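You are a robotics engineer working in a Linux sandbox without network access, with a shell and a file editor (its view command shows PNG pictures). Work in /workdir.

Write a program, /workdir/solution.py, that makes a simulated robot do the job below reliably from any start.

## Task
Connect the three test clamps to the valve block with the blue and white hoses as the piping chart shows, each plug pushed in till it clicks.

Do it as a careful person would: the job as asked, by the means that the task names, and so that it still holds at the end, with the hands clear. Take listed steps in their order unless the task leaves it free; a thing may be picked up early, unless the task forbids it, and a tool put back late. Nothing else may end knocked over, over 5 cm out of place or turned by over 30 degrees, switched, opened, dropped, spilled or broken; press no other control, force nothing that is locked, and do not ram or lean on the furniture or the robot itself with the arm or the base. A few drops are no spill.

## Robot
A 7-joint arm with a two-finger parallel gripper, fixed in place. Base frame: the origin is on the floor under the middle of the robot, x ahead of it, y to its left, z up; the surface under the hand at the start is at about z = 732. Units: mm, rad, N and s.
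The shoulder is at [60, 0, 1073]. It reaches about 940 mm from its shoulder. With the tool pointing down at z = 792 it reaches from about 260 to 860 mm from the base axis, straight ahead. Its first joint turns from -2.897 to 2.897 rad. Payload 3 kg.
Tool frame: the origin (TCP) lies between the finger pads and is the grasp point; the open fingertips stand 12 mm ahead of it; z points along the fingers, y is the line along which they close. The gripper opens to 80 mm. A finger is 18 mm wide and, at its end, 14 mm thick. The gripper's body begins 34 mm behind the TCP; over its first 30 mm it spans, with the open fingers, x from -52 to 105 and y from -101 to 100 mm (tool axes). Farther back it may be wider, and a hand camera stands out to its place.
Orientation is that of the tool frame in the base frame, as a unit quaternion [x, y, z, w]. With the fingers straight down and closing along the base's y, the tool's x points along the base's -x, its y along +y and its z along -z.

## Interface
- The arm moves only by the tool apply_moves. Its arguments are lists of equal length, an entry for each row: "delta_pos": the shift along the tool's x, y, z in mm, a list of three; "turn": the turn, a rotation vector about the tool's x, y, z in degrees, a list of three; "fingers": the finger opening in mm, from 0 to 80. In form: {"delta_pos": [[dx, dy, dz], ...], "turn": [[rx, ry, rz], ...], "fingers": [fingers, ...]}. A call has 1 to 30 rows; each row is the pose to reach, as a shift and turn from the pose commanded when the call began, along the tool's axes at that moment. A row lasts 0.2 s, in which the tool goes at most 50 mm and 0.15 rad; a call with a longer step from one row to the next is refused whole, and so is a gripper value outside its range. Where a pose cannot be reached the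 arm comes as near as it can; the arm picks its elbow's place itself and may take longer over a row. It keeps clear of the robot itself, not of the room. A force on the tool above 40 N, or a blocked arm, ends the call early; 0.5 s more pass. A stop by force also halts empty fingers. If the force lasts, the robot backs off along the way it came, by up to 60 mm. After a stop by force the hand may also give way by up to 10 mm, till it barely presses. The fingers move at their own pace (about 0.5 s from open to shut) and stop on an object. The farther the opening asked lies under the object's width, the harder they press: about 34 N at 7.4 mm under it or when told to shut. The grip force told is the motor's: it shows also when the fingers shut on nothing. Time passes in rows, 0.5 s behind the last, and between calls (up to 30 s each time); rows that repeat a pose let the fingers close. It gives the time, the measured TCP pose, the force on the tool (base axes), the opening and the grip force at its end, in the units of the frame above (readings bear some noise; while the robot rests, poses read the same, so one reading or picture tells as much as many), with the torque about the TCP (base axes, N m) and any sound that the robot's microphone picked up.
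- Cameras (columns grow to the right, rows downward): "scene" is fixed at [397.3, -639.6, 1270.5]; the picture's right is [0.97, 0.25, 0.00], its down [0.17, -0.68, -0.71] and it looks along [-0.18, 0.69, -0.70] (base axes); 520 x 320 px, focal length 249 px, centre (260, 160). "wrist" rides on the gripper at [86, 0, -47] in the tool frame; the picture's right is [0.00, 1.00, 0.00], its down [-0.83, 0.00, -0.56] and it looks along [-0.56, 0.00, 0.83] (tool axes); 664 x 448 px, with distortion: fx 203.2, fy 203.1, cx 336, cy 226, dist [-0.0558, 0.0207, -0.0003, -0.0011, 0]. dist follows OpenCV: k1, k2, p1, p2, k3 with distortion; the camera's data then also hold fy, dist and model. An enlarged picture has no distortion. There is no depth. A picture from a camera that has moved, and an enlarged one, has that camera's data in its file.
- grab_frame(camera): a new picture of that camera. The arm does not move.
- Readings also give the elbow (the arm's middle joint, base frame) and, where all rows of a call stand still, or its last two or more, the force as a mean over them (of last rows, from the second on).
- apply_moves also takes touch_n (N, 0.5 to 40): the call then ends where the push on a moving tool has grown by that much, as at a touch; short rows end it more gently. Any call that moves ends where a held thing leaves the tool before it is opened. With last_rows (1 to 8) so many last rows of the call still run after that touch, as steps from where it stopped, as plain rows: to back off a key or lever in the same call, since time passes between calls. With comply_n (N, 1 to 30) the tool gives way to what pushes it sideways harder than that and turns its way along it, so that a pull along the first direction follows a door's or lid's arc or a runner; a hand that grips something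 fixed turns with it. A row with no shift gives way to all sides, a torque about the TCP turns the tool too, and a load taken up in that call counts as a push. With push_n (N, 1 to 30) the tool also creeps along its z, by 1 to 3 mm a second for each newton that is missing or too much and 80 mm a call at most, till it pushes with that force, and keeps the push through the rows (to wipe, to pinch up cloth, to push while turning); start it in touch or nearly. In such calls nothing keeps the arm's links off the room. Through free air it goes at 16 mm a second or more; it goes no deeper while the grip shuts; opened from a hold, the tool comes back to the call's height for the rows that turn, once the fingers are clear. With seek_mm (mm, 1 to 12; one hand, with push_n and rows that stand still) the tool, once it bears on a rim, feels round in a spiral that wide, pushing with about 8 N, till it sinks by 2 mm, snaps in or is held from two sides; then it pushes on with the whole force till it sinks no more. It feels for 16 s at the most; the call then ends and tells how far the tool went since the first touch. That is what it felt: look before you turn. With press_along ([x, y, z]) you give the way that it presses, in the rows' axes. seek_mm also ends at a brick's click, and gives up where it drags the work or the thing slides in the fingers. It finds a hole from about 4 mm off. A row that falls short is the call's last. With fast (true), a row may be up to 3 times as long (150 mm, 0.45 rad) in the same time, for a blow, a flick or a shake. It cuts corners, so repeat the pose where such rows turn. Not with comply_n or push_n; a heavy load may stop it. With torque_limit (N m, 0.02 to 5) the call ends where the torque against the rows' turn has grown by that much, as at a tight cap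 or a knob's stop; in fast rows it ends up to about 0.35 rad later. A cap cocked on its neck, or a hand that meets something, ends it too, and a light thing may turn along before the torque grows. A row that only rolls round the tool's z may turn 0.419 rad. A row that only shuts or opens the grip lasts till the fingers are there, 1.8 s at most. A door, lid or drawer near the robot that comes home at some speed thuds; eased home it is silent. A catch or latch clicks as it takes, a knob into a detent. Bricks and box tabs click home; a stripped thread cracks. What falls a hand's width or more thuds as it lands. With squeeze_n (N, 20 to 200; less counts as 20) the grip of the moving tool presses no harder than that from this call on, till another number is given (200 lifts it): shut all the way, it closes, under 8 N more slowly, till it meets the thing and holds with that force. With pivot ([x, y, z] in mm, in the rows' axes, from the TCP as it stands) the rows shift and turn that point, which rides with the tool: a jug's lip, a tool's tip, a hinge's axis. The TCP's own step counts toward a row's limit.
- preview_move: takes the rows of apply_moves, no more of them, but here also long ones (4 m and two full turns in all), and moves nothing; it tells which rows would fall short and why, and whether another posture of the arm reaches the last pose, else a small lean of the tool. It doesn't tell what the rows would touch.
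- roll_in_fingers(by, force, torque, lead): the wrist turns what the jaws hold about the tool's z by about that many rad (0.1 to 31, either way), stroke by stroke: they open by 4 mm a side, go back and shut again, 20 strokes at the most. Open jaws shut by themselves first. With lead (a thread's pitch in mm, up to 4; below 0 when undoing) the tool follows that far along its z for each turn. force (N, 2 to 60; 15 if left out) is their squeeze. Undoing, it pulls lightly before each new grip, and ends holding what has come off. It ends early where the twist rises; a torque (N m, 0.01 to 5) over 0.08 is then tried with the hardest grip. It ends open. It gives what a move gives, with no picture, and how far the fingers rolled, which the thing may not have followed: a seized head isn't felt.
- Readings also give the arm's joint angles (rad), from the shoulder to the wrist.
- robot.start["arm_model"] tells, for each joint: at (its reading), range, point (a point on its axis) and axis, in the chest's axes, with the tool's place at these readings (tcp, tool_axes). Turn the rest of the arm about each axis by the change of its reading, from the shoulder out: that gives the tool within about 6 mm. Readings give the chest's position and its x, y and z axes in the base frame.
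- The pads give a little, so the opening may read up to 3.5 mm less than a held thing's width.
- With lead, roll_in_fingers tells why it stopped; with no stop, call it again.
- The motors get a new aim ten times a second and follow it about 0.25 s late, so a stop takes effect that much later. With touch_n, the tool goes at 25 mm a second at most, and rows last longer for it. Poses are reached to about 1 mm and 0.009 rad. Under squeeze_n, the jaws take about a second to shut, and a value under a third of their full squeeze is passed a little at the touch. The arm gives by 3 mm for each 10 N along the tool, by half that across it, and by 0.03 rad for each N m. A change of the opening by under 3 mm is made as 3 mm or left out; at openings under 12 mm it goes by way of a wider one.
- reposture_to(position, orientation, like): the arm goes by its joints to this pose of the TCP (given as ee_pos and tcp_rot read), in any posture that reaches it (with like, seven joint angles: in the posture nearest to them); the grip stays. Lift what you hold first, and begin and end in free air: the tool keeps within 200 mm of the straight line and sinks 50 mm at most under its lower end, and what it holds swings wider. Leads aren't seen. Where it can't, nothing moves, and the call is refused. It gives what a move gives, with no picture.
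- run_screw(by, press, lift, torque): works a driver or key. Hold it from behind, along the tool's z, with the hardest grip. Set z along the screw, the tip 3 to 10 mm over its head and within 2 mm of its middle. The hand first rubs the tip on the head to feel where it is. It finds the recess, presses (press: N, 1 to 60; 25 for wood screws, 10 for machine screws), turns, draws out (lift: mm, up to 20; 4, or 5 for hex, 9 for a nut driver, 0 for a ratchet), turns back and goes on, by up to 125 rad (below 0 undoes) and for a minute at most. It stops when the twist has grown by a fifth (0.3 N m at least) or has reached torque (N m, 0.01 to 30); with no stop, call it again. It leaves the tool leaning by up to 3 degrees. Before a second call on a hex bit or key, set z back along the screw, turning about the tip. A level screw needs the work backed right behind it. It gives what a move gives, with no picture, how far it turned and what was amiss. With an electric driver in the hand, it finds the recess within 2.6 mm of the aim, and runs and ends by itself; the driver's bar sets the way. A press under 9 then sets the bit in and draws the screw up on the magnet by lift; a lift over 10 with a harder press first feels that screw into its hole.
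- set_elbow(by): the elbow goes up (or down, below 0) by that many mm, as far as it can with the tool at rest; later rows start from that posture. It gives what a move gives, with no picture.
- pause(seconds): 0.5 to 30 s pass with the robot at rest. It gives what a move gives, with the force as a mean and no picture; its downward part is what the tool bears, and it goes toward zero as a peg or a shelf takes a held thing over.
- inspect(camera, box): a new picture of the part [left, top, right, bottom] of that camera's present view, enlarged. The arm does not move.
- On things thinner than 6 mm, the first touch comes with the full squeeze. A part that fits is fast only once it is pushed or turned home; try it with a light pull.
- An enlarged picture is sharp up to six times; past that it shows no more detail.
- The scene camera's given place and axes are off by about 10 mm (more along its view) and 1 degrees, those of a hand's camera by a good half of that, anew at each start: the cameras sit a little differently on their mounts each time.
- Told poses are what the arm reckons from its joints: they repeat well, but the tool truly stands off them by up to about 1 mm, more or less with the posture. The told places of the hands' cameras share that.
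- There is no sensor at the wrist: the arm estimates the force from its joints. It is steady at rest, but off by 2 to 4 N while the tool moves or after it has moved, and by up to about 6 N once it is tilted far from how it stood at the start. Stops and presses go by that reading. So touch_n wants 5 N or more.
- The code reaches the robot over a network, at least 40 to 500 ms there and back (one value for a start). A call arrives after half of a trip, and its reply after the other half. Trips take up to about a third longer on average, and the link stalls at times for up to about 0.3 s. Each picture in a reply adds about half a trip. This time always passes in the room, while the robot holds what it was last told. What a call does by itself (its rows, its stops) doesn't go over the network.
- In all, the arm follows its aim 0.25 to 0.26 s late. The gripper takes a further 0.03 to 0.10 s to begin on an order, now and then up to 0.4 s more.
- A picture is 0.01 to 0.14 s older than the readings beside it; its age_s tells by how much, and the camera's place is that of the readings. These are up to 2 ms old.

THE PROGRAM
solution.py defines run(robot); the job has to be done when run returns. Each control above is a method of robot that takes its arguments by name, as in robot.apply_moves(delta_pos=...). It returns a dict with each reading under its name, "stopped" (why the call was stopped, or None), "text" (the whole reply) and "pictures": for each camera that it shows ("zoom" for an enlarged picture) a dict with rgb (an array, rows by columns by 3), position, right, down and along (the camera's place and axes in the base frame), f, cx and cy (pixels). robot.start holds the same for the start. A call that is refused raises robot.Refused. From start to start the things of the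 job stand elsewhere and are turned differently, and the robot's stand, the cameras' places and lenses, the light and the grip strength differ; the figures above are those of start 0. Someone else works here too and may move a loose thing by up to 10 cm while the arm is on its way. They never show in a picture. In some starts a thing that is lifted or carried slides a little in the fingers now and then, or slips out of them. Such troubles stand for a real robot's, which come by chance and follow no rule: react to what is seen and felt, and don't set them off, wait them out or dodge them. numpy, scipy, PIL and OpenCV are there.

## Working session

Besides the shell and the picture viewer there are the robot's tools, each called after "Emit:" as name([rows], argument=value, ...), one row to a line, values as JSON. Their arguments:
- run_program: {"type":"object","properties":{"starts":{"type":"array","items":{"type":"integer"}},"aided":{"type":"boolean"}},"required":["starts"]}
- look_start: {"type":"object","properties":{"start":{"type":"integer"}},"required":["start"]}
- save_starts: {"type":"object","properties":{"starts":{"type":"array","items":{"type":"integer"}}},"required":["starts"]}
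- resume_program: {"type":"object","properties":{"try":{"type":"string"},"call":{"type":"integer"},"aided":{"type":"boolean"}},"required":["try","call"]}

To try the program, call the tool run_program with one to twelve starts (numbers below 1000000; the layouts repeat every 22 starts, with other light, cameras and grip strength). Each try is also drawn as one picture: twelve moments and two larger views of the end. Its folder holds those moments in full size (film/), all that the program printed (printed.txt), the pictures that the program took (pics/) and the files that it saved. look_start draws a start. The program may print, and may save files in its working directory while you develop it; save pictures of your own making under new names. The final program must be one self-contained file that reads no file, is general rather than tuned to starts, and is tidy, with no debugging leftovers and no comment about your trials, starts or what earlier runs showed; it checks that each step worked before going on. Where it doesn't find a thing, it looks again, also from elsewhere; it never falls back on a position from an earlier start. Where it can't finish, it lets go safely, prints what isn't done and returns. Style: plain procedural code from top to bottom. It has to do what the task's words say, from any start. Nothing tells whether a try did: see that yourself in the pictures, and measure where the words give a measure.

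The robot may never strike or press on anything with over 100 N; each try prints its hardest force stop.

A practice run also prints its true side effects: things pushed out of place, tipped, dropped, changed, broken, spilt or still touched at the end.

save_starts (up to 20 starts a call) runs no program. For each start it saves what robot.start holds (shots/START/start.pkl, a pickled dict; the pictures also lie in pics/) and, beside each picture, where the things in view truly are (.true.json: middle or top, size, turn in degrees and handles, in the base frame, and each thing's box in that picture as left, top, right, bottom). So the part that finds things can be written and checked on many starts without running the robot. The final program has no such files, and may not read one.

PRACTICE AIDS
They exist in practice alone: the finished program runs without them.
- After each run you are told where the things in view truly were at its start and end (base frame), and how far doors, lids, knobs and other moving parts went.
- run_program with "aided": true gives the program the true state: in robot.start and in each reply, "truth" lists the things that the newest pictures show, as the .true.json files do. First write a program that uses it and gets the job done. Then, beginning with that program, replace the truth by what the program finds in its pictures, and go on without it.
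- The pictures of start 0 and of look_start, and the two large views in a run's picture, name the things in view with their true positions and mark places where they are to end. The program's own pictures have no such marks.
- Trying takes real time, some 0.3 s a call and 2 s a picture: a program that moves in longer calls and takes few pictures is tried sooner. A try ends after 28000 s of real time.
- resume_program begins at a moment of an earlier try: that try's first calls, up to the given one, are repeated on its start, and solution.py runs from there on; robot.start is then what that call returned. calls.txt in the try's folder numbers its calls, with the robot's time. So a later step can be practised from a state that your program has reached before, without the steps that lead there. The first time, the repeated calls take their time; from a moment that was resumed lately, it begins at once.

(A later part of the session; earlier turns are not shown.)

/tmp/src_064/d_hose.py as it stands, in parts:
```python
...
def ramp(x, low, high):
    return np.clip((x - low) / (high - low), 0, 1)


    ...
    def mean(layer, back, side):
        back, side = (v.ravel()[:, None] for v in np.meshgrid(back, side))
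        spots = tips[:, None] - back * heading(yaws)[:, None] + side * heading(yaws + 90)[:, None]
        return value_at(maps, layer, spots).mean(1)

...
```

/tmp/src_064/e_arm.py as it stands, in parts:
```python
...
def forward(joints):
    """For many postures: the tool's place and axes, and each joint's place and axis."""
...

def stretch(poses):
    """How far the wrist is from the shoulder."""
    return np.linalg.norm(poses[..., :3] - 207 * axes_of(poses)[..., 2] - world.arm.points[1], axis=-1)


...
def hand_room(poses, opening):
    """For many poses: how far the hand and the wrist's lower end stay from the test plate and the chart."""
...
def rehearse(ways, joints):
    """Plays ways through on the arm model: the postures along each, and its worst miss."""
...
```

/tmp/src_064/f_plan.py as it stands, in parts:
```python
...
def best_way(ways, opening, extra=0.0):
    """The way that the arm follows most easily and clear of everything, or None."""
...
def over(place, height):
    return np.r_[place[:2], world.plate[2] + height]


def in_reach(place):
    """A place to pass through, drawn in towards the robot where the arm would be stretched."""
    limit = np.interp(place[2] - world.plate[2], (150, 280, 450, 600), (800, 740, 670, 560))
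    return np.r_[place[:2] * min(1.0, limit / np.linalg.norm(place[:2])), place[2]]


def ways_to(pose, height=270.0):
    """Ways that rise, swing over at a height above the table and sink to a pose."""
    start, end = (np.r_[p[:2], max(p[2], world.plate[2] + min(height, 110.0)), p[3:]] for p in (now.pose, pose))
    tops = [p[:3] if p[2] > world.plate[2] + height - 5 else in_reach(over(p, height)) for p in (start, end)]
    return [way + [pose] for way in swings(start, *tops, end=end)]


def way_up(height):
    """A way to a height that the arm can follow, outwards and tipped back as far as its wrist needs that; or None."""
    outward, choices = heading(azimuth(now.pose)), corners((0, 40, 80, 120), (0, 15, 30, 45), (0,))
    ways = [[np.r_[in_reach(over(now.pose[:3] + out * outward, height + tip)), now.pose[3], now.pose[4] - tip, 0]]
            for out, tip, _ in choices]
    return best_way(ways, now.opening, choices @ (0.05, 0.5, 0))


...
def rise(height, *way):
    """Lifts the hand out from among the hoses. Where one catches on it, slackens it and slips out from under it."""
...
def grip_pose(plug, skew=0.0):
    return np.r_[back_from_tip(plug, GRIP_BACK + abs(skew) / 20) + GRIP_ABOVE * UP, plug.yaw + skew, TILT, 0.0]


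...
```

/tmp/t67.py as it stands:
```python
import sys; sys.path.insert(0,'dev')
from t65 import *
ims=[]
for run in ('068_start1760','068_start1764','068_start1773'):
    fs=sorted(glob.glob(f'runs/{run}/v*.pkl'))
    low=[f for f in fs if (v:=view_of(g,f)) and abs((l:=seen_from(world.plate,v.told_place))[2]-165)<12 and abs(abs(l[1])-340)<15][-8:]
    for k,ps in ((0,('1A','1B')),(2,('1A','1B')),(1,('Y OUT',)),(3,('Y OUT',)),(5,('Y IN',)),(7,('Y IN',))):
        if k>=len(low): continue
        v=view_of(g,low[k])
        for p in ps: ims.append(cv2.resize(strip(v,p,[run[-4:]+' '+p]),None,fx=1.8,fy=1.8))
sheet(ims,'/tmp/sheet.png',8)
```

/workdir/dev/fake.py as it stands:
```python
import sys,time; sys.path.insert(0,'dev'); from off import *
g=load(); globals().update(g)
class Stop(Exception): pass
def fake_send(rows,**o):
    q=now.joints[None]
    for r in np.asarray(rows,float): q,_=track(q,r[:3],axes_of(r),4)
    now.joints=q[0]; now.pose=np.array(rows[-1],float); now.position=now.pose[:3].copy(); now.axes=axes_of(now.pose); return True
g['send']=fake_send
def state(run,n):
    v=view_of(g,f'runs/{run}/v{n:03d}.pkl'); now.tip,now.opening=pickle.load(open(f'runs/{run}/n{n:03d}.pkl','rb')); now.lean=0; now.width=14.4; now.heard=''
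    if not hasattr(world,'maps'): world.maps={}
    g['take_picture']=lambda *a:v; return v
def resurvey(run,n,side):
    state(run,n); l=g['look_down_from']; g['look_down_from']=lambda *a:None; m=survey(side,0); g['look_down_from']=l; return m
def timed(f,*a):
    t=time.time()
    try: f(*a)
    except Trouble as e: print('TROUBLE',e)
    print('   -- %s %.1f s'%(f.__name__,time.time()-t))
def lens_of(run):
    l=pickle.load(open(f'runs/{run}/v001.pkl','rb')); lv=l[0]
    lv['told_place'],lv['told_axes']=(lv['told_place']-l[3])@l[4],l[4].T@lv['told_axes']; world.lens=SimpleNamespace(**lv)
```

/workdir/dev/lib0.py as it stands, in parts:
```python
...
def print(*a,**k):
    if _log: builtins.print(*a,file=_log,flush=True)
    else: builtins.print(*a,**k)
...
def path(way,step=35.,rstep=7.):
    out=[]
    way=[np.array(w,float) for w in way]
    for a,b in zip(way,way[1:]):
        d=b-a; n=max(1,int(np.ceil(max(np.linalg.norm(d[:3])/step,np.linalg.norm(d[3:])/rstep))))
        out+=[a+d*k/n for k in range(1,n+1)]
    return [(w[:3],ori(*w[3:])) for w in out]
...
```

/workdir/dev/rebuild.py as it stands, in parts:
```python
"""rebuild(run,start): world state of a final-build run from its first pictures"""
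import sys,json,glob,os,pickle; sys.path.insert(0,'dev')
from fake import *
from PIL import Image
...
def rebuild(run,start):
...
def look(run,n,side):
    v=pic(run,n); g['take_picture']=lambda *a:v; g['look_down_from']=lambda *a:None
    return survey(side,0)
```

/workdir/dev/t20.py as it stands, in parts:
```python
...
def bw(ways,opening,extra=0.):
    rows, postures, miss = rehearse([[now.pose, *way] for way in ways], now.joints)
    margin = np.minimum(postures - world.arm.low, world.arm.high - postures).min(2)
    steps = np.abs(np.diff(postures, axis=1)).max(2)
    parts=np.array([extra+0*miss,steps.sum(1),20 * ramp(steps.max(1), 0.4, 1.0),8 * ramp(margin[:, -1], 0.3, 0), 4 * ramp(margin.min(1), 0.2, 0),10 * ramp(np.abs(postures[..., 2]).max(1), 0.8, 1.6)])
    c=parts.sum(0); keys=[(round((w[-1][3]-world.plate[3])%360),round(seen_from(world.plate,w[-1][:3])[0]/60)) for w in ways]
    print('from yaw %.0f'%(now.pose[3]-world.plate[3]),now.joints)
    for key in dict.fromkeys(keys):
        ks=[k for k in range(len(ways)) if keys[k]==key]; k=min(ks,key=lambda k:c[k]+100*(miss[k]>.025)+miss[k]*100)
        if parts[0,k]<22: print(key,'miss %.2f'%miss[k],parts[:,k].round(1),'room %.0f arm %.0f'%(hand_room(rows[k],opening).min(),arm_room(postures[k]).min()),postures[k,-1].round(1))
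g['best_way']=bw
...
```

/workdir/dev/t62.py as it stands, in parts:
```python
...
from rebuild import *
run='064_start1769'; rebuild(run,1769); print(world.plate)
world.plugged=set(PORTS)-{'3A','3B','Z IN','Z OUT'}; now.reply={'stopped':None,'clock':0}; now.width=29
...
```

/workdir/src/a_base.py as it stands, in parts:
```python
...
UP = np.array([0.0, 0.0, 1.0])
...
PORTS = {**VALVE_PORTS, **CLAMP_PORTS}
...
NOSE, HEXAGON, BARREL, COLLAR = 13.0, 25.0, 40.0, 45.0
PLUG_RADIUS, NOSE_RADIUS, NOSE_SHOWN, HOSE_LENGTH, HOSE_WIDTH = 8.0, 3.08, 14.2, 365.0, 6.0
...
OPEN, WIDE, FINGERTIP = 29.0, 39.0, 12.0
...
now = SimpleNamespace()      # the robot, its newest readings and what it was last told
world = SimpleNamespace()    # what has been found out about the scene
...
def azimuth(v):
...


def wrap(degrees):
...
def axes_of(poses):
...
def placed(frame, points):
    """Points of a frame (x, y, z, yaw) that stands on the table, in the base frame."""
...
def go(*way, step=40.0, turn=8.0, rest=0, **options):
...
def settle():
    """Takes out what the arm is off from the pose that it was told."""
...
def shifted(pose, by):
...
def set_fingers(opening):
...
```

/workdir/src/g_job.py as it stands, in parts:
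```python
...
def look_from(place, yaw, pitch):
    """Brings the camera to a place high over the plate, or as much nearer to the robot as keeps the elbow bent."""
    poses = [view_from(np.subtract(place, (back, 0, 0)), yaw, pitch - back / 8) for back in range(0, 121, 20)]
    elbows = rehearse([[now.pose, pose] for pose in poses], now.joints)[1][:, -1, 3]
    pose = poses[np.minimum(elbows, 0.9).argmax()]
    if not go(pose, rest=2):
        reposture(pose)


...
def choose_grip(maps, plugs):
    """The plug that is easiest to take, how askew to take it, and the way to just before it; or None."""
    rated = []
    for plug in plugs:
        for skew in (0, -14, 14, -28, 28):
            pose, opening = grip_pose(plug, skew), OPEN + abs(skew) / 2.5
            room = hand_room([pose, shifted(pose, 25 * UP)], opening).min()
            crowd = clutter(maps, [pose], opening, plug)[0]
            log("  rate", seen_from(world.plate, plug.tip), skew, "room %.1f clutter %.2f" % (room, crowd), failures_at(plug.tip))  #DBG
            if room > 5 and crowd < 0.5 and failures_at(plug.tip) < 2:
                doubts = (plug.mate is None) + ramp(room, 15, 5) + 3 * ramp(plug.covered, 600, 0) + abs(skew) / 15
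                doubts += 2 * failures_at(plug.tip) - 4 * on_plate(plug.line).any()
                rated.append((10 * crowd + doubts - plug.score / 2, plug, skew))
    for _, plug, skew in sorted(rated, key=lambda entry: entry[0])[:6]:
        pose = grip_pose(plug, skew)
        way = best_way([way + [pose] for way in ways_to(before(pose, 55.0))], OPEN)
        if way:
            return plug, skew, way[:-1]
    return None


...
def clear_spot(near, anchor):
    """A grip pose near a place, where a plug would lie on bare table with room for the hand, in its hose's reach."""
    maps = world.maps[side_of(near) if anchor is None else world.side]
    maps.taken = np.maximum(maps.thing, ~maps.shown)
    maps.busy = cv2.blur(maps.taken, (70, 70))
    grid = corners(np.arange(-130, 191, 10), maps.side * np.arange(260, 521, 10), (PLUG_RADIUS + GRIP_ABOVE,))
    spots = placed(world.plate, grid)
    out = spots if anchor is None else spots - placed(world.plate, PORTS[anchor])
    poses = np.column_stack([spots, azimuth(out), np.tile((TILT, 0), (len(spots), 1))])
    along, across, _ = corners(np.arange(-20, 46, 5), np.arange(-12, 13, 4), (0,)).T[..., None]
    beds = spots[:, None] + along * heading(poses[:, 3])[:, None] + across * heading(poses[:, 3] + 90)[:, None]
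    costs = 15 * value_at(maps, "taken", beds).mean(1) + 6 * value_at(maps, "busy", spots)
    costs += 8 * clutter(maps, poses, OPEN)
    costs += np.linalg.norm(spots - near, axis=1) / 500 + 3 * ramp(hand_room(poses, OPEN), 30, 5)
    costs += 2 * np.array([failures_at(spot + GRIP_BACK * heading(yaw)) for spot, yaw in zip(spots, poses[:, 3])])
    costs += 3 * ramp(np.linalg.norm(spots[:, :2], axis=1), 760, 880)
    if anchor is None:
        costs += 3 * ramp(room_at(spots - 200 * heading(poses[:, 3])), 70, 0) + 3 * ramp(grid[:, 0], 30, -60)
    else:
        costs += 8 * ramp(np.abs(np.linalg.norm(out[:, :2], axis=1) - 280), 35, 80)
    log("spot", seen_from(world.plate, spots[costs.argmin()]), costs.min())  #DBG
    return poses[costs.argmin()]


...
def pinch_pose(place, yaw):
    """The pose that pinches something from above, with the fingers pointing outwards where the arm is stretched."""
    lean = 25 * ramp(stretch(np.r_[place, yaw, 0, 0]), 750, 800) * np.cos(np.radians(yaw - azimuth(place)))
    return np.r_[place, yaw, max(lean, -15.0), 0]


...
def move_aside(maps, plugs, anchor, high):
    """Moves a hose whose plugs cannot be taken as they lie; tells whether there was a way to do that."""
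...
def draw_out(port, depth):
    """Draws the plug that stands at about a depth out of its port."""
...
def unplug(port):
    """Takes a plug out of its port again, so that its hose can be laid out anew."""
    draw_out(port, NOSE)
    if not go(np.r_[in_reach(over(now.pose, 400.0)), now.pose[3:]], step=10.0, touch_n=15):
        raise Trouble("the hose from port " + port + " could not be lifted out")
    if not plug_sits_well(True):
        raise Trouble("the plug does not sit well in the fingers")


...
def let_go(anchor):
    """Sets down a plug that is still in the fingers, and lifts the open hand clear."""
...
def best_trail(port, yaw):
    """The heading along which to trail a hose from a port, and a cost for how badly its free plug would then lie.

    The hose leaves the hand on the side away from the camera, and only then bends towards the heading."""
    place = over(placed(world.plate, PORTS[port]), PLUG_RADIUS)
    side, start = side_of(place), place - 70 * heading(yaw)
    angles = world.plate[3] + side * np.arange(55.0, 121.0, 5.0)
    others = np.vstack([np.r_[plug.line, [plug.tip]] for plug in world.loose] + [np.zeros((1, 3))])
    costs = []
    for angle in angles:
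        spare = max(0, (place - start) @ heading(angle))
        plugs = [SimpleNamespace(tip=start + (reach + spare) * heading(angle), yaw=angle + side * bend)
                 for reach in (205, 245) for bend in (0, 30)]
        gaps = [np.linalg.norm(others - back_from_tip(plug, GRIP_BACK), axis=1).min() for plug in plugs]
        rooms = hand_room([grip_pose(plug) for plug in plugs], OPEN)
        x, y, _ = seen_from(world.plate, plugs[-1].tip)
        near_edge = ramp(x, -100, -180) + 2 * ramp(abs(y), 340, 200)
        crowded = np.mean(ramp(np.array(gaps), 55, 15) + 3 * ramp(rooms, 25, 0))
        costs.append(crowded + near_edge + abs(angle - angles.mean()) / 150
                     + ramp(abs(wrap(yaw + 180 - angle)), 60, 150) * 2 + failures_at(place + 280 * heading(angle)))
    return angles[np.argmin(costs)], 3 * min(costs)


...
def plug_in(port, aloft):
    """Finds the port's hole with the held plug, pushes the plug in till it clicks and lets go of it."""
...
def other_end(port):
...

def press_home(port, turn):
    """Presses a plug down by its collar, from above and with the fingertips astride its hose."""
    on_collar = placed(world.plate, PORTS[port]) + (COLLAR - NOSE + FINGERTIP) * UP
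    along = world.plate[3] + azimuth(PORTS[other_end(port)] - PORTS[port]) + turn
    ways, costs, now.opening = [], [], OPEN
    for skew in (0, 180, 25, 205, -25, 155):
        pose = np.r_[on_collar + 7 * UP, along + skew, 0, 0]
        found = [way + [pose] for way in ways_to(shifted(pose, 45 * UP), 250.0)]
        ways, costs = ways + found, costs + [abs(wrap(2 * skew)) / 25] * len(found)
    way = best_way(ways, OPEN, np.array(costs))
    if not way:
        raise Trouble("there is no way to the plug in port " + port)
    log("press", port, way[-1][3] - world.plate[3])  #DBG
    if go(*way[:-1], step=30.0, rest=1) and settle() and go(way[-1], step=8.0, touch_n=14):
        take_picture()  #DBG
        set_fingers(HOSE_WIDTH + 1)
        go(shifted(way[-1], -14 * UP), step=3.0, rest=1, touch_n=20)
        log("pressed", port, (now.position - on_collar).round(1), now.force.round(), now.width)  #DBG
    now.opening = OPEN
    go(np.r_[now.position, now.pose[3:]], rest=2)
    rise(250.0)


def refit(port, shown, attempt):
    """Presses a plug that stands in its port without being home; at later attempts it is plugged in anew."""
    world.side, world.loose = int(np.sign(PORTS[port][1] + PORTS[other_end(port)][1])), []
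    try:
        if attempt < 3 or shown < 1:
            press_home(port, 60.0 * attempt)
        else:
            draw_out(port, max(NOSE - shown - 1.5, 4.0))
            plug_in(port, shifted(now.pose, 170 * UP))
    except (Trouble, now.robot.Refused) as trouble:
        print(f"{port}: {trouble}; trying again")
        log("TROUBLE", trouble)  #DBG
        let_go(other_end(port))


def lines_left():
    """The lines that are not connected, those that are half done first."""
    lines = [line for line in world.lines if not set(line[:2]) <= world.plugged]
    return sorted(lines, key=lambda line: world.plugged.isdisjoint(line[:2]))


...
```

View /tmp/sheet.png

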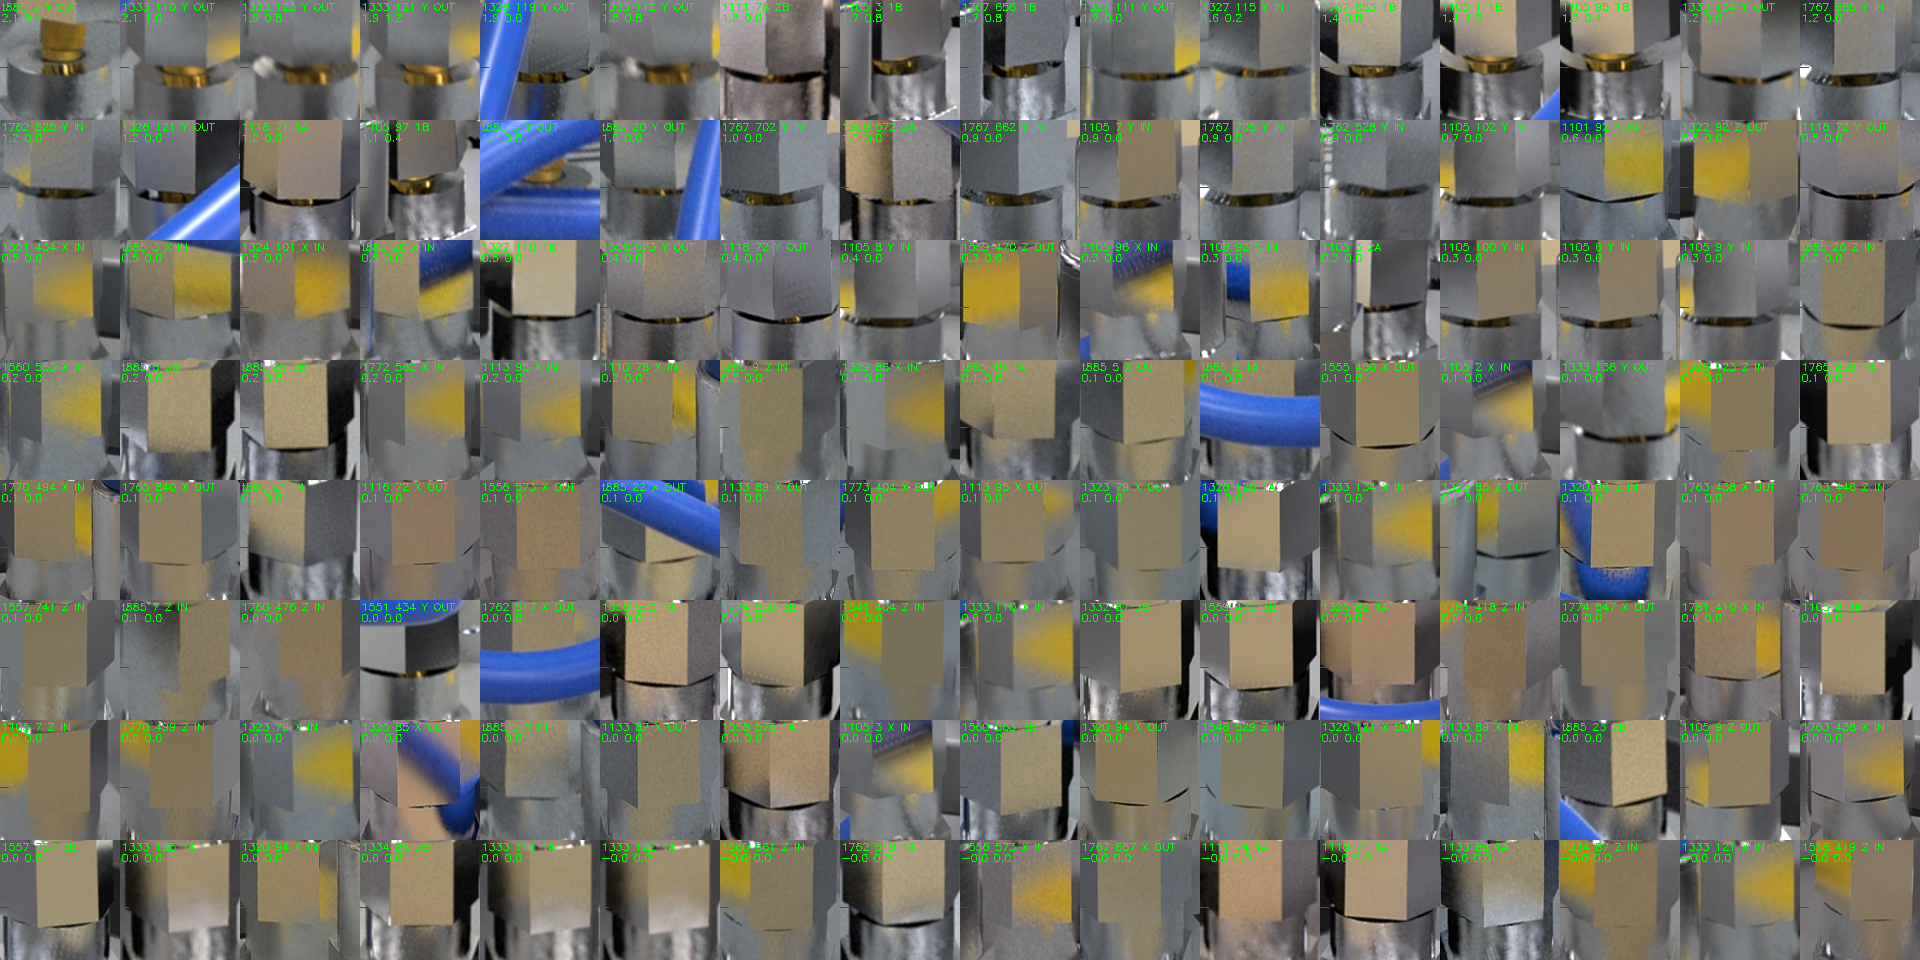

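```bash
cd /workdir; sed -i "s/v\*.pkl'))/v*.pkl'))[-12:]/" /tmp/t67.py; python3 /tmp/t67.py; sed -i "s/^ld=g/world.side=-1; ld=g/" dev/t62.py; timeout 200 python3 dev/t62.py 2>&1 | cut -c1-220 | head -120
```

```text
[405.42 150.23 720.83   0.11]
=== picture 449 [-0.09 -0.08 -0.13  1.98 -0.09  1.62 -0.21]
  plug blue [ -76.96 -298.85    8.  ] yaw -60 score 3.1 len 390 False inf
  plug white [ 100.66 -217.2     8.  ] yaw -1 score 3.1 len 370 True inf
  plug white [  99.9  -259.27    8.  ] yaw -1 score 3.1 len 365 True inf
  rate [ -76.96 -298.85    8.  ] 0 room -1.4 clutter 0.23 0
  rate [ -76.96 -298.85    8.  ] -14 room 6.3 clutter 0.21 0
  rate [ -76.96 -298.85    8.  ] 14 room -13.5 clutter 0.11 0
  rate [ -76.96 -298.85    8.  ] -28 room 2.6 clutter 0.20 0
  rate [ -76.96 -298.85    8.  ] 28 room -15.7 clutter 0.00 0
no way miss 0.09100974884969042 []
None
spot [  40.  -350.    16.3] 0.0326
no way miss 0.10293781638463807 []
no way miss 0.14662363514454388 []
no way miss 0.23069288555270284 []
no way miss 0.27760923878622956 []
no way miss 0.09603428476213191 []
no way miss 0.23253146415531217 []
no way miss 0.09340856637909181 []
no way miss 0.23880175988249 []
no way miss 0.1218618467136979 []
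no way miss 0.30492206840492475 []
False
=== picture 463 [-0.09 -0.08 -0.13  1.98 -0.09  1.62 -0.21]
  plug white [ 100.51 -217.96    8.  ] yaw -2 score 3.1 len 365 True inf
  plug blue [ -77.13 -299.02    8.  ] yaw -60 score 3.1 len 375 True inf
  plug white [  99.75 -258.88    8.  ] yaw 1 score 3.0 len 370 True inf
  plug blue [  22.5 -116.7    8. ] yaw 13 score 1.8 len 380 True inf
  rate [ -77.13 -299.02    8.  ] 0 room -1.4 clutter 0.23 0
  rate [ -77.13 -299.02    8.  ] -14 room 6.5 clutter 0.20 0
  rate [ -77.13 -299.02    8.  ] 14 room -13.4 clutter 0.11 0
  rate [ -77.13 -299.02    8.  ] -28 room 2.7 clutter 0.19 0
  rate [ -77.13 -299.02    8.  ] 28 room -15.7 clutter 0.00 0
  rate [  22.5 -116.7    8. ] 0 room -22.6 clutter 1.00 0
  rate [  22.5 -116.7    8. ] -14 room -22.6 clutter 1.00 0
  rate [  22.5 -116.7    8. ] 14 room -25.3 clutter 1.00 0
  rate [  22.5 -116.7    8. ] -28 room -22.6 clutter 1.00 0
  rate [  22.5 -116.7    8. ] 28 room -25.5 clutter 1.00 0
no way miss 0.09233090994579271 []
None
spot [  40.  -350.    16.3] 0.0326
no way miss 0.10347261083524428 []
no way miss 0.14763537211712646 []
no way miss 0.12247093985248463 []
no way miss 0.22636408353982676 []
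no way miss 0.29917003252840046 []
no way miss 0.12404514680183203 []
no way miss 0.12061196308607507 []
no way miss 0.09660755305448236 []
no way miss 0.11651513905019882 []
no way miss 0.2774245871001504 []
False
=== picture 468 [-0.14  0.15 -0.18  1.69 -0.09  1.66 -0.31]
  plug blue [ -76.91 -299.01    8.  ] yaw -60 score 2.8 len 390 True inf
  plug white [ 100.33 -217.18    8.  ] yaw -1 score 2.6 len 365 True inf
  plug white [  99.4  -259.88    8.  ] yaw -2 score 2.3 len 365 True inf
  plug blue [  21.41 -115.91    8.  ] yaw 8 score 1.9 len 390 True inf
  plug white [-202.27 -203.98    8.  ] yaw -82 score 1.6 len 185 False inf
  rate [ -76.91 -299.01    8.  ] 0 room -1.4 clutter 0.20 0
  rate [ -76.91 -299.01    8.  ] -14 room 6.5 clutter 0.18 0
  rate [ -76.91 -299.01    8.  ] 14 room -13.4 clutter 0.09 0
  rate [ -76.91 -299.01    8.  ] -28 room 2.6 clutter 0.17 0
  rate [ -76.91 -299.01    8.  ] 28 room -15.7 clutter 0.00 0
  rate [  21.41 -115.91    8.  ] 0 room -22.6 clutter 1.00 0
  rate [  21.41 -115.91    8.  ] -14 room -22.6 clutter 1.00 0
  rate [  21.41 -115.91    8.  ] 14 room -22.6 clutter 1.00 0
  rate [  21.41 -115.91    8.  ] -28 room -22.6 clutter 1.00 0
  rate [  21.41 -115.91    8.  ] 28 room -25.5 clutter 1.00 0
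no way miss 0.1056699350242663 []
None
spot [  40.  -350.    16.3] 0.0326
no way miss 0.12763067115462182 []
no way miss 0.2568261278701422 []
no way miss 0.14167783367913855 []
no way miss 0.30247087687454427 []
no way miss 0.30431936521015546 []
no way miss 0.1420024154063006 []
no way miss 0.14015980298513933 []
no way miss 0.12780265053292883 []
no way miss 0.1383004535689151 []
no way miss 0.3120820362164948 []
False
=== picture 472 [-0.03 -0.3  -0.07  2.2  -0.05  1.62 -0.09]
  plug white [ 100.76 -217.34    8.  ] yaw -2 score 3.0 len 370 True inf
  plug white [ 100.62 -258.97    8.  ] yaw -0 score 2.9 len 370 True inf
  plug blue [ -77.36 -298.75    8.  ] yaw -61 score 2.9 len 385 False inf
  rate [ -77.36 -298.75    8.  ] 0 room -1.4 clutter 0.22 0
  rate [ -77.36 -298.75    8.  ] -14 room 5.8 clutter 0.19 0
  rate [ -77.36 -298.75    8.  ] 14 room -13.5 clutter 0.12 0
  rate [ -77.36 -298.75    8.  ] -28 room 1.6 clutter 0.13 0
  rate [ -77.36 -298.75    8.  ] 28 room -15.7 clutter 0.01 0
no way miss 0.06927429177262669 []
None
spot [  40.  -350.    16.3] 0.0326
no way miss 0.13411031893792646 []
no way miss 0.45589980148347475 []
no way miss 0.14339766343426258 []
no way miss 0.3062620062982242 []
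no way miss 0.30906212258161525 []
no way miss 0.14349627281718902 []
no way miss 0.14347849905605523 []
no way miss 0.14246532249537744 []
no way miss 0.4044679530559431 []
no way miss 0.3580996763965108 []
False
=== picture 487 [-0.03 -0.3  -0.07  2.2  -0.05  1.62 -0.09]
  plug white [ 100.6  -217.31    8.  ] yaw -1 score 3.0 len 365 True inf
  plug white [ 100.73 -258.88    8.  ] yaw -0 score 3.0 len 370 True 211.66666666666666
  plug blue [ -77.08 -298.84    8.  ] yaw -61 score 2.9 len 380 False inf
  rate [ -77.08 -298.84    8.  ] 0 room -1.4 clutter 0.22 0
  rate [ -77.08 -298.84    8.  ] -14 room 5.9 clutter 0.19 0
  rate [ -77.08 -298.84    8.  ] 14 room -13.4 clutter 0.13 0
  rate [ -77.08 -298.84    8.  ] -28 room 1.5 clutter 0.13 0
  rate [ -77.08 -298.84    8.  ] 28 room -15.7 clutter 0.01 0
no way miss 0.06727688906041725 []
None
spot [  40.  -350.    16.3] 0.0326
no way miss 0.13139395305903487 []
no way miss 0.45304696706847275 []
```

View /tmp/sheet.png

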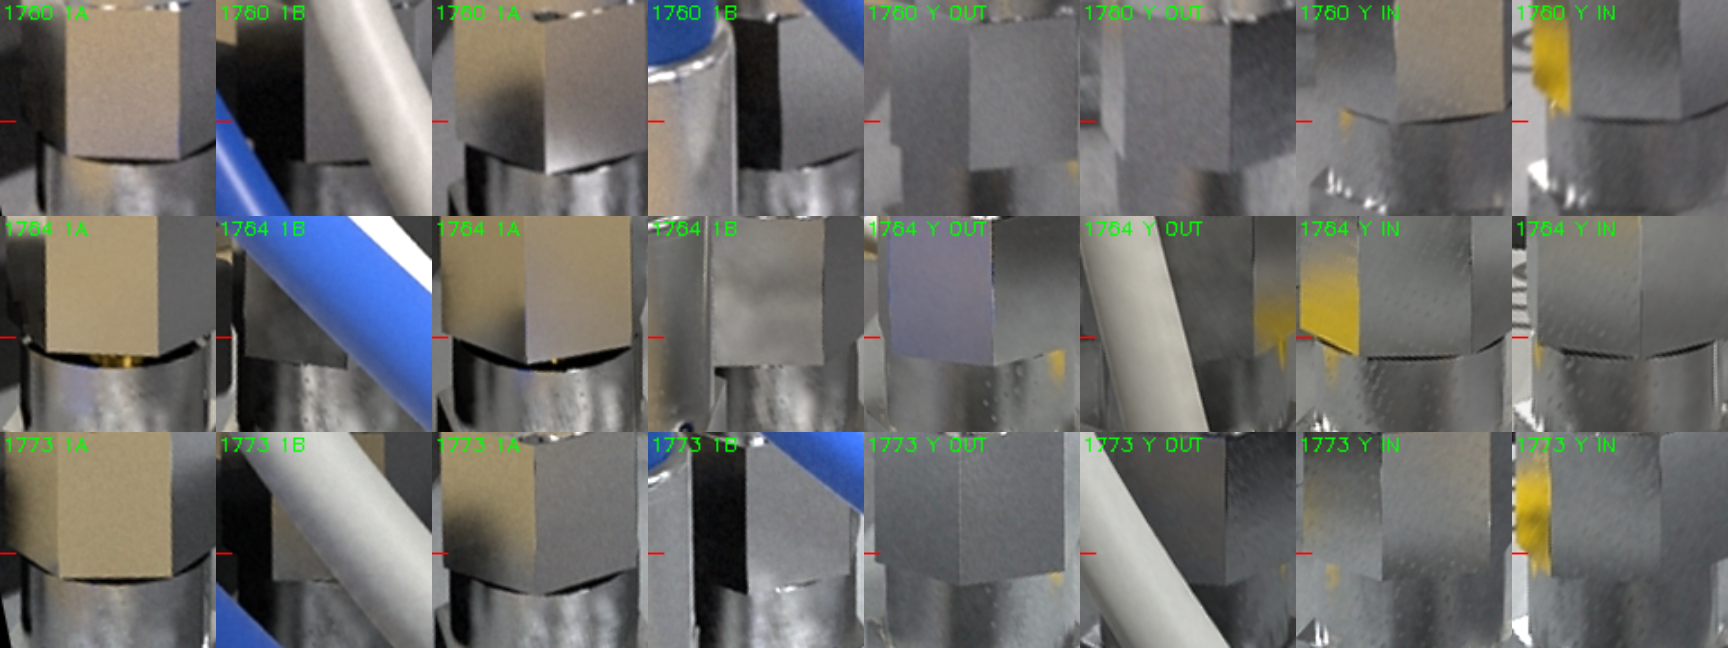

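```bash
cd /workdir; cat > /tmp/t68.py <<'E'
import sys; sys.path.insert(0,'dev')
from rebuild import *
run='064_start1769'; rebuild(run,1769); print(world.arm.low,world.arm.high)
world.plugged=set(PORTS)-{'3A','3B','Z IN','Z OUT'}; now.reply={'stopped':None,'clock':0}; now.width=29; world.side=-1
ld=g['look_down_from']; g['reposture']=lambda p:None
g['VERBOSE']=False; ld(30,-270,480); m=look(run,449,-1); pl=[p for p in m.plugs if p.colour=='blue']
bw=g['best_way']
def spy(ways,opening,extra=0.0):
    rows,post,miss=rehearse([[now.pose,*w] for w in ways],now.joints); k=miss.argmin()
    tcp,tool,_,_=forward(post[k,1:]); e=np.linalg.norm(tcp-rows[k,:,:3],axis=1)/300+Rotation.from_matrix(axes_of(rows[k])@tool.swapaxes(1,2)).magnitude()
    j=e.argmax(); print('miss %.2f'%miss[k],'rows bad',np.flatnonzero(e>0.03).tolist(),'of',len(e),'at',rows[k,j].round(),post[k,j+1].round(2)); return bw(ways,opening,extra)
g['best_way']=spy
choose_grip(m,pl); move_aside(m,pl,'Z OUT',False)
E
python3 /tmp/t68.py 2>&1 | cut -c1-220
```

```text
[-2.86 -1.73 -2.86  0.1  -2.86 -0.58 -3.65] [2.86 1.73 2.86 3.04 2.86 3.12 2.08]
miss 0.09 rows bad [16, 17, 18] of 41 at [304. -96. 853. 277.  47.   0.] [-0.01 -0.22 -0.01  3.04 -1.45  0.82 -0.39]
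miss 0.10 rows bad [20, 21, 22, 23] of 44 at [ 313. -121.  796.  300.    0.    0.] [ 0.13  0.03 -0.51  3.04  0.2   0.05 -2.67]
miss 0.15 rows bad [23, 24, 25, 26, 27, 28] of 44 at [ 313. -121.  796.  320.    0.    0.] [ 0.23  0.03 -0.61  3.04  0.19  0.05 -3.01]
miss 0.23 rows bad [13, 14, 15, 16, 17, 18, 19, 20, 21, 23] of 44 at [299. -97. 876. 287.   0.   0.] [ 0.05 -0.57 -0.7   3.04 -0.69  0.58 -1.82]
miss 0.28 rows bad [19, 20, 21, 22, 23, 24, 25, 26, 27, 28, 29, 30, 31, 32, 37, 38, 39, 40] of 41 at [ 341. -121. 1011.  -20.    0.    0.] [-1.45 -1.24  0.98  2.8   0.92  1.44  2.08]
miss 0.10 rows bad [17, 18, 19, 20] of 47 at [ 313. -121.  863.  280.    0.    0.] [ 0.02 -0.37 -0.66  3.04 -0.57  0.43 -1.82]
miss 0.23 rows bad [15, 16, 17, 18, 19, 20, 21, 23] of 47 at [299. -97. 864. 280.   0.   0.] [ 0.06 -0.5  -0.73  3.04 -0.72  0.51 -1.69]
miss 0.09 rows bad [13, 14, 15, 16, 17] of 50 at [ 313. -121.  863.  260.    2.    0.] [-0.02 -0.36 -0.6   3.04 -0.59  0.42 -1.44]
miss 0.24 rows bad [13, 14, 15, 16, 17, 18, 19, 21] of 50 at [299. -97. 853. 253.   4.   0.] [-0.03 -0.4  -0.55  3.04 -0.7   0.42 -1.18]
miss 0.12 rows bad [14, 15, 16] of 53 at [ 313. -121.  831.  120.    0.    0.] [-0.37 -0.15 -0.1   3.04 -0.08  0.21  0.65]
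miss 0.30 rows bad [14, 15, 16, 17, 18, 20] of 53 at [299. -97. 831. 120.   0.   0.] [-0.37 -0.25 -0.03  3.04 -0.04  0.22  0.69]
```

```bash
cd /workdir; python3 - <<'E'
s=open('src/g_job.py').read()
old='''    """The pose that pinches something from above, with the fingers pointing outwards where the arm is stretched."""
    lean = 25 * ramp(stretch(np.r_[place, yaw, 0, 0]), 750, 800) * np.cos(np.radians(yaw - azimuth(place)))
    return np.r_[place, yaw, max(lean, -15.0), 0]
'''
new='''    """The pose that pinches something from above; the fingers lean outwards far from the robot and inwards near it."""
    upright = np.r_[place, yaw, 0, 0]
    lean = 25 * (ramp(stretch(upright), 750, 800) - cramp(upright)) * np.cos(np.radians(yaw - azimuth(place)))
    return np.r_[place, yaw, max(lean, -15.0), 0]
'''
assert old in s; s=s.replace(old,new)
old='''    if not go(np.r_[in_reach(over(now.pose, 400.0)), now.pose[3:]], step=10.0, touch_n=15):
'''
new='''    way = way_up(400.0) or [np.r_[in_reach(over(now.pose, 400.0)), now.pose[3:]]]
    if not go(*way, step=10.0, touch_n=15):
'''
assert old in s; s=s.replace(old,new)
old='''        rooms = hand_room([grip_pose(plug) for plug in plugs], OPEN)
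'''
new='''        grips = np.array([grip_pose(plug) for plug in plugs])
'''
assert old in s; s=s.replace(old,new)
old='''        crowded = np.mean(ramp(np.array(gaps), 55, 15) + 3 * ramp(rooms, 25, 0))
'''
new='''        crowded = np.mean(ramp(np.array(gaps), 55, 15) + 3 * ramp(hand_room(grips, OPEN), 25, 0) + cramp(grips))
'''
assert old in s; s=s.replace(old,new)
old='''    costs += 3 * ramp(np.linalg.norm(spots[:, :2], axis=1), 760, 880)
'''
new='''    costs += 3 * ramp(np.linalg.norm(spots[:, :2], axis=1), 760, 880) + 2 * cramp(poses)
'''
assert old in s; s=s.replace(old,new)

a=s.index("def press_home(port, turn):"); b=s.index("def lines_left():")
s=s[:a]+'''def press_home(port, turn):
    """Presses a plug's collar from above, the fingertips astride its hose; tells whether they got all the way down."""
    on_collar = placed(world.plate, PORTS[port]) + (COLLAR - NOSE + FINGERTIP) * UP
    along = world.plate[3] + azimuth(PORTS[other_end(port)] - PORTS[port]) + turn
    ways, costs = [], []
    for skew in (0, 180, 25, 205, -25, 155):
        pose = np.r_[on_collar + 7 * UP, along + skew, 0, 0]
        found = [way + [pose] for way in ways_to(shifted(pose, 45 * UP), 250.0)]
        ways, costs = ways + found, costs + [abs(wrap(2 * skew)) / 25] * len(found)
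    way, now.opening = best_way(ways, OPEN, np.array(costs)), OPEN
    log("press", port, turn, way and way[-1][3] - world.plate[3])  #DBG
    if not way:
        return False
    if go(*way[:-1], step=30.0, rest=1) and settle() and go(way[-1], step=8.0, touch_n=14):
        set_fingers(HOSE_WIDTH + 1)
        go(shifted(way[-1], -14 * UP), step=3.0, rest=1, touch_n=20)
    short_by, now.opening = now.position[2] - on_collar[2], OPEN
    log("pressed", port, (now.position - on_collar).round(1), now.force.round(), now.width)  #DBG
    go(np.r_[now.position, now.pose[3:]], rest=2)
    rise(250.0)
    return short_by < 2


def refit(port, shown, attempt):
    """Presses a plug home, with the hand turned where its hose is in the way; at later attempts plugs it in anew."""
    world.side, world.loose = int(np.sign(PORTS[port][1] + PORTS[other_end(port)][1])), []
    try:
        if attempt < 3 or shown < 1:
            if not press_home(port, 60.0 * attempt):
                press_home(port, 60.0 * attempt + 90)
        else:
            draw_out(port, max(NOSE - shown - 1.5, 4.0))
            plug_in(port, shifted(now.pose, 170 * UP))
    except (Trouble, now.robot.Refused) as trouble:
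        print(f"Port {port}: {trouble}")
        log("TROUBLE", trouble)  #DBG
        let_go(other_end(port))


'''+s[b:]
open('src/g_job.py','w').write(s)
s=open('src/e_arm.py').read()
old='''def stretch(poses):
    """How far the wrist is from the shoulder."""
    return np.linalg.norm(poses[..., :3] - 207 * axes_of(poses)[..., 2] - world.arm.points[1], axis=-1)
'''
new='''def shoulder_to_wrist(poses):
    return poses[..., :3] - 207 * axes_of(poses)[..., 2] - world.arm.points[1]


def stretch(poses):
    return np.linalg.norm(shoulder_to_wrist(poses), axis=-1)


def cramp(poses):
    """From 0 to 1: how far the elbow runs out of bend when the hand rises from a pose."""
    return ramp(np.linalg.norm(shoulder_to_wrist(poses)[..., :2], axis=-1), 335, 285)
'''
assert old in s; s=s.replace(old,new); open('src/e_arm.py','w').write(s)
E
grep -n "def ramp" -A4 src/*.py; python3 /tmp/t68.py 2>&1 | cut -c1-220
cat > /tmp/t69.py <<'E'
import sys; sys.path.insert(0,'dev')
from rebuild import *
for run in sys.argv[1:]:
    rebuild(run,int(run.split('start')[1])); g['VERBOSE']=False
    world.plugged=set(PORTS); now.reply={'stopped':None,'clock':0}; now.width=29; world.side=-1; g['reposture']=lambda p:print('repost',end=' ')
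    now.robot=SimpleNamespace(Refused=KeyError); g['look_down_from'](30,-270,480); print(run,world.plate.round(),end=': '); t=time.time()
    bw=best_way
    def spy(*a):
        w=bw(*a); print('ok' if w else 'NO',end=' '); return w
    g['best_way']=spy
    for p in PORTS:
        print(p,end=' '); press_home(p,0); press_home(p,90); print(';',end=' ')
    g['best_way']=bw; print('%.0f s'%(time.time()-t),flush=True)
E
timeout 500 python3 /tmp/t69.py 064_start1769 059_start1561x 2>&1 | head -1; (timeout 300 python3 /tmp/t69.py 064_start1781 064_start1770 064_start1765 & timeout 300 python3 /tmp/t69.py 064_start1774 064_start1772 059_start1556; wait) 2>&1
```

```text
src/d_hose.py:5:def ramp(x, low, high):
src/d_hose.py-6-    return np.clip((x - low) / (high - low), 0, 1)
src/d_hose.py-7-
src/d_hose.py-8-
src/d_hose.py-9-def on_plate(places):
[-2.86 -1.73 -2.86  0.1  -2.86 -0.58 -3.65] [2.86 1.73 2.86 3.04 2.86 3.12 2.08]
miss 0.09 rows bad [16, 17, 18] of 41 at [304. -96. 853. 277.  47.   0.] [-0.01 -0.22 -0.01  3.04 -1.45  0.82 -0.39]
miss 0.02 rows bad [] of 46 at [ 313. -121.  796.  300.  -15.    0.] [ 1.43 -0.15 -2.    2.93 -0.03  0.38 -2.63]
064_start1769 [405. 150. 721.   0.]: 1A ok ok ; 1B ok ok ; 2A ok ok ; 2B ok ok ; 3A ok ok ; 3B ok ok ; X OUT ok ok ; X IN ok ok ; Y OUT ok ok ; Y IN ok ok ; Z OUT ok ok ; Z IN ok ok ; 8 s
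repost 064_start1774 [455. 100. 720.   0.]: 1A ok ok ; 1B ok ok ; 2A ok ok ; 2B ok ok ; 3A ok ok ; 3B ok ok ; X OUT ok ok ; X IN ok ok ; Y OUT ok ok ; Y IN ok ok ; Z OUT ok ok ; Z IN ok ok ; 9 s
064_start1781 [428. 427. 721.  45.]: 1A ok ok ; 1B ok ok ; 2A ok ok ; 2B ok ok ; 3A ok ok ; 3B ok ok ; X OUT ok ok ; X IN ok ok ; Y OUT ok ok ; Y IN ok ok ; Z OUT ok ok ; Z IN ok ok ; 9 s
064_start1772 [455. 100. 721.   0.]: 1A ok ok ; 1B ok ok ; 2A ok ok ; 2B ok ok ; 3A ok ok ; 3B ok ok ; X OUT ok ok ; X IN ok ok ; Y OUT ok ok ; Y IN ok ok ; Z OUT ok ok ; Z IN ok ok ; 8 s
064_start1770 [322. 463. 721.  45.]: 1A ok ok ; 1B ok ok ; 2A ok ok ; 2B ok ok ; 3A ok ok ; 3B ok ok ; X OUT ok ok ; X IN ok ok ; Y OUT ok ok ; Y IN ok ok ; Z OUT ok ok ; Z IN ok ok ; 9 s
059_start1556 [357. 357. 721.  45.]: 1A ok ok ; 1B ok ok ; 2A ok ok ; 2B ok ok ; 3A ok ok ; 3B ok ok ; X OUT ok ok ; X IN NO NO ; Y OUT NO NO ; Y IN NO NO ; Z OUT NO NO ; Z IN NO NO ; 8 s
064_start1765 [405. 100. 721.   0.]: 1A ok ok ; 1B ok ok ; 2A ok ok ; 2B ok ok ; 3A ok ok ; 3B ok ok ; X OUT ok ok ; X IN ok ok ; Y OUT ok ok ; Y IN ok ok ; Z OUT ok ok ; Z IN ok ok ; 9 s
```

```bash
cd /workdir; cat > /tmp/t70.py <<'E'
import sys; sys.path.insert(0,'dev')
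from rebuild import *
run='059_start1556'; rebuild(run,1556); g['VERBOSE']=False
world.plugged=set(PORTS); now.reply={'stopped':None,'clock':0}; now.width=29; world.side=-1; g['reposture']=lambda p:print('repost',end=' ')
g['look_down_from'](30,-270,480)
for p in list(PORTS)[:8]:
    for t in (0,90):
        g['VERBOSE']=p[0]=='X'; press_home(p,t); print(p,t,now.pose.round(),now.joints.round(2))
E
python3 /tmp/t70.py 2>&1 | cut -c1-200
```

```text
1A 0 [317. 492. 971. -98.   0.   0.] [ 0.6   0.16  0.5   2.16 -0.1   0.84 -0.26]
1A 90 [317. 492. 971.  -8.   0.   0.] [ 0.36  0.19  0.74  2.16 -0.17  0.85 -1.78]
1B 0 [351. 458. 971.  82.   0.   0.] [ 0.04  0.19  0.98  2.2  -0.22  0.84 -3.41]
1B 90 [351. 458. 971.  -8.   0.   0.] [ 0.31  0.14  0.7   2.21 -0.12  0.83 -1.9 ]
2A 0 [388. 421. 971.   4.   0.   0.] [ 0.21  0.11  0.71  2.24 -0.1   0.82 -2.22]
2A 90 [388. 421. 971. -86.   0.   0.] [ 0.4   0.1   0.52  2.24 -0.07  0.82 -0.67]
2B 0 [421. 387. 971.   4.   0.   0.] [ 0.15  0.1   0.67  2.25 -0.08  0.82 -2.32]
2B 90 [421. 387. 971. -86.   0.   0.] [ 0.33  0.08  0.5   2.25 -0.06  0.81 -0.77]
3A 0 [ 458.  350.  971. -127.    0.    0.] [ 0.32  0.08  0.41  2.25 -0.05  0.82 -0.16]
3A 90 [458. 350. 971. -37.   0.   0.] [ 0.14  0.09  0.58  2.25 -0.07  0.82 -1.72]
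3B 0 [492. 316. 971.  53.   0.   0.] [-0.12  0.12  0.76  2.23 -0.12  0.82 -3.34]
3B 90 [492. 316. 971. -37.   0.   0.] [ 0.08  0.11  0.56  2.23 -0.08  0.82 -1.8 ]
way 11 of 132 cost 1.8 step 0.34 margin 0.43 ends [ 0.4   0.24  0.75  2.59 -0.42  0.41 -1.68]
press X OUT 0 -41.36704926051179
pressed X OUT [ 0.  0. -7.] [0. 0. 0.] 29
X OUT 0 [209. 410. 971.   4.   0.   0.] [ 0.41 -0.26  0.82  2.55  0.27  0.79 -2.18]
way 0 of 144 cost 3.1 step 0.29 margin 0.14 ends [ 0.5   0.22  0.66  2.6  -0.35  0.39 -3.3 ]
press X OUT 90 48.63295073948821
pressed X OUT [ 0.  0. -7.] [0. 0. 0.] 29
X OUT 90 [209. 410. 971.  94.   0.   0.] [ 0.58 -0.23  0.65  2.56  0.2   0.78 -3.65]
no way miss 0.04569920816864197 []
press X IN 0 None
X IN 0 [209. 410. 971.  94.   0.   0.] [ 0.58 -0.23  0.65  2.56  0.2   0.78 -3.65]
no way miss 0.04569920816864197 []
press X IN 90 None
X IN 90 [209. 410. 971.  94.   0.   0.] [ 0.58 -0.23  0.65  2.56  0.2   0.78 -3.65]
```

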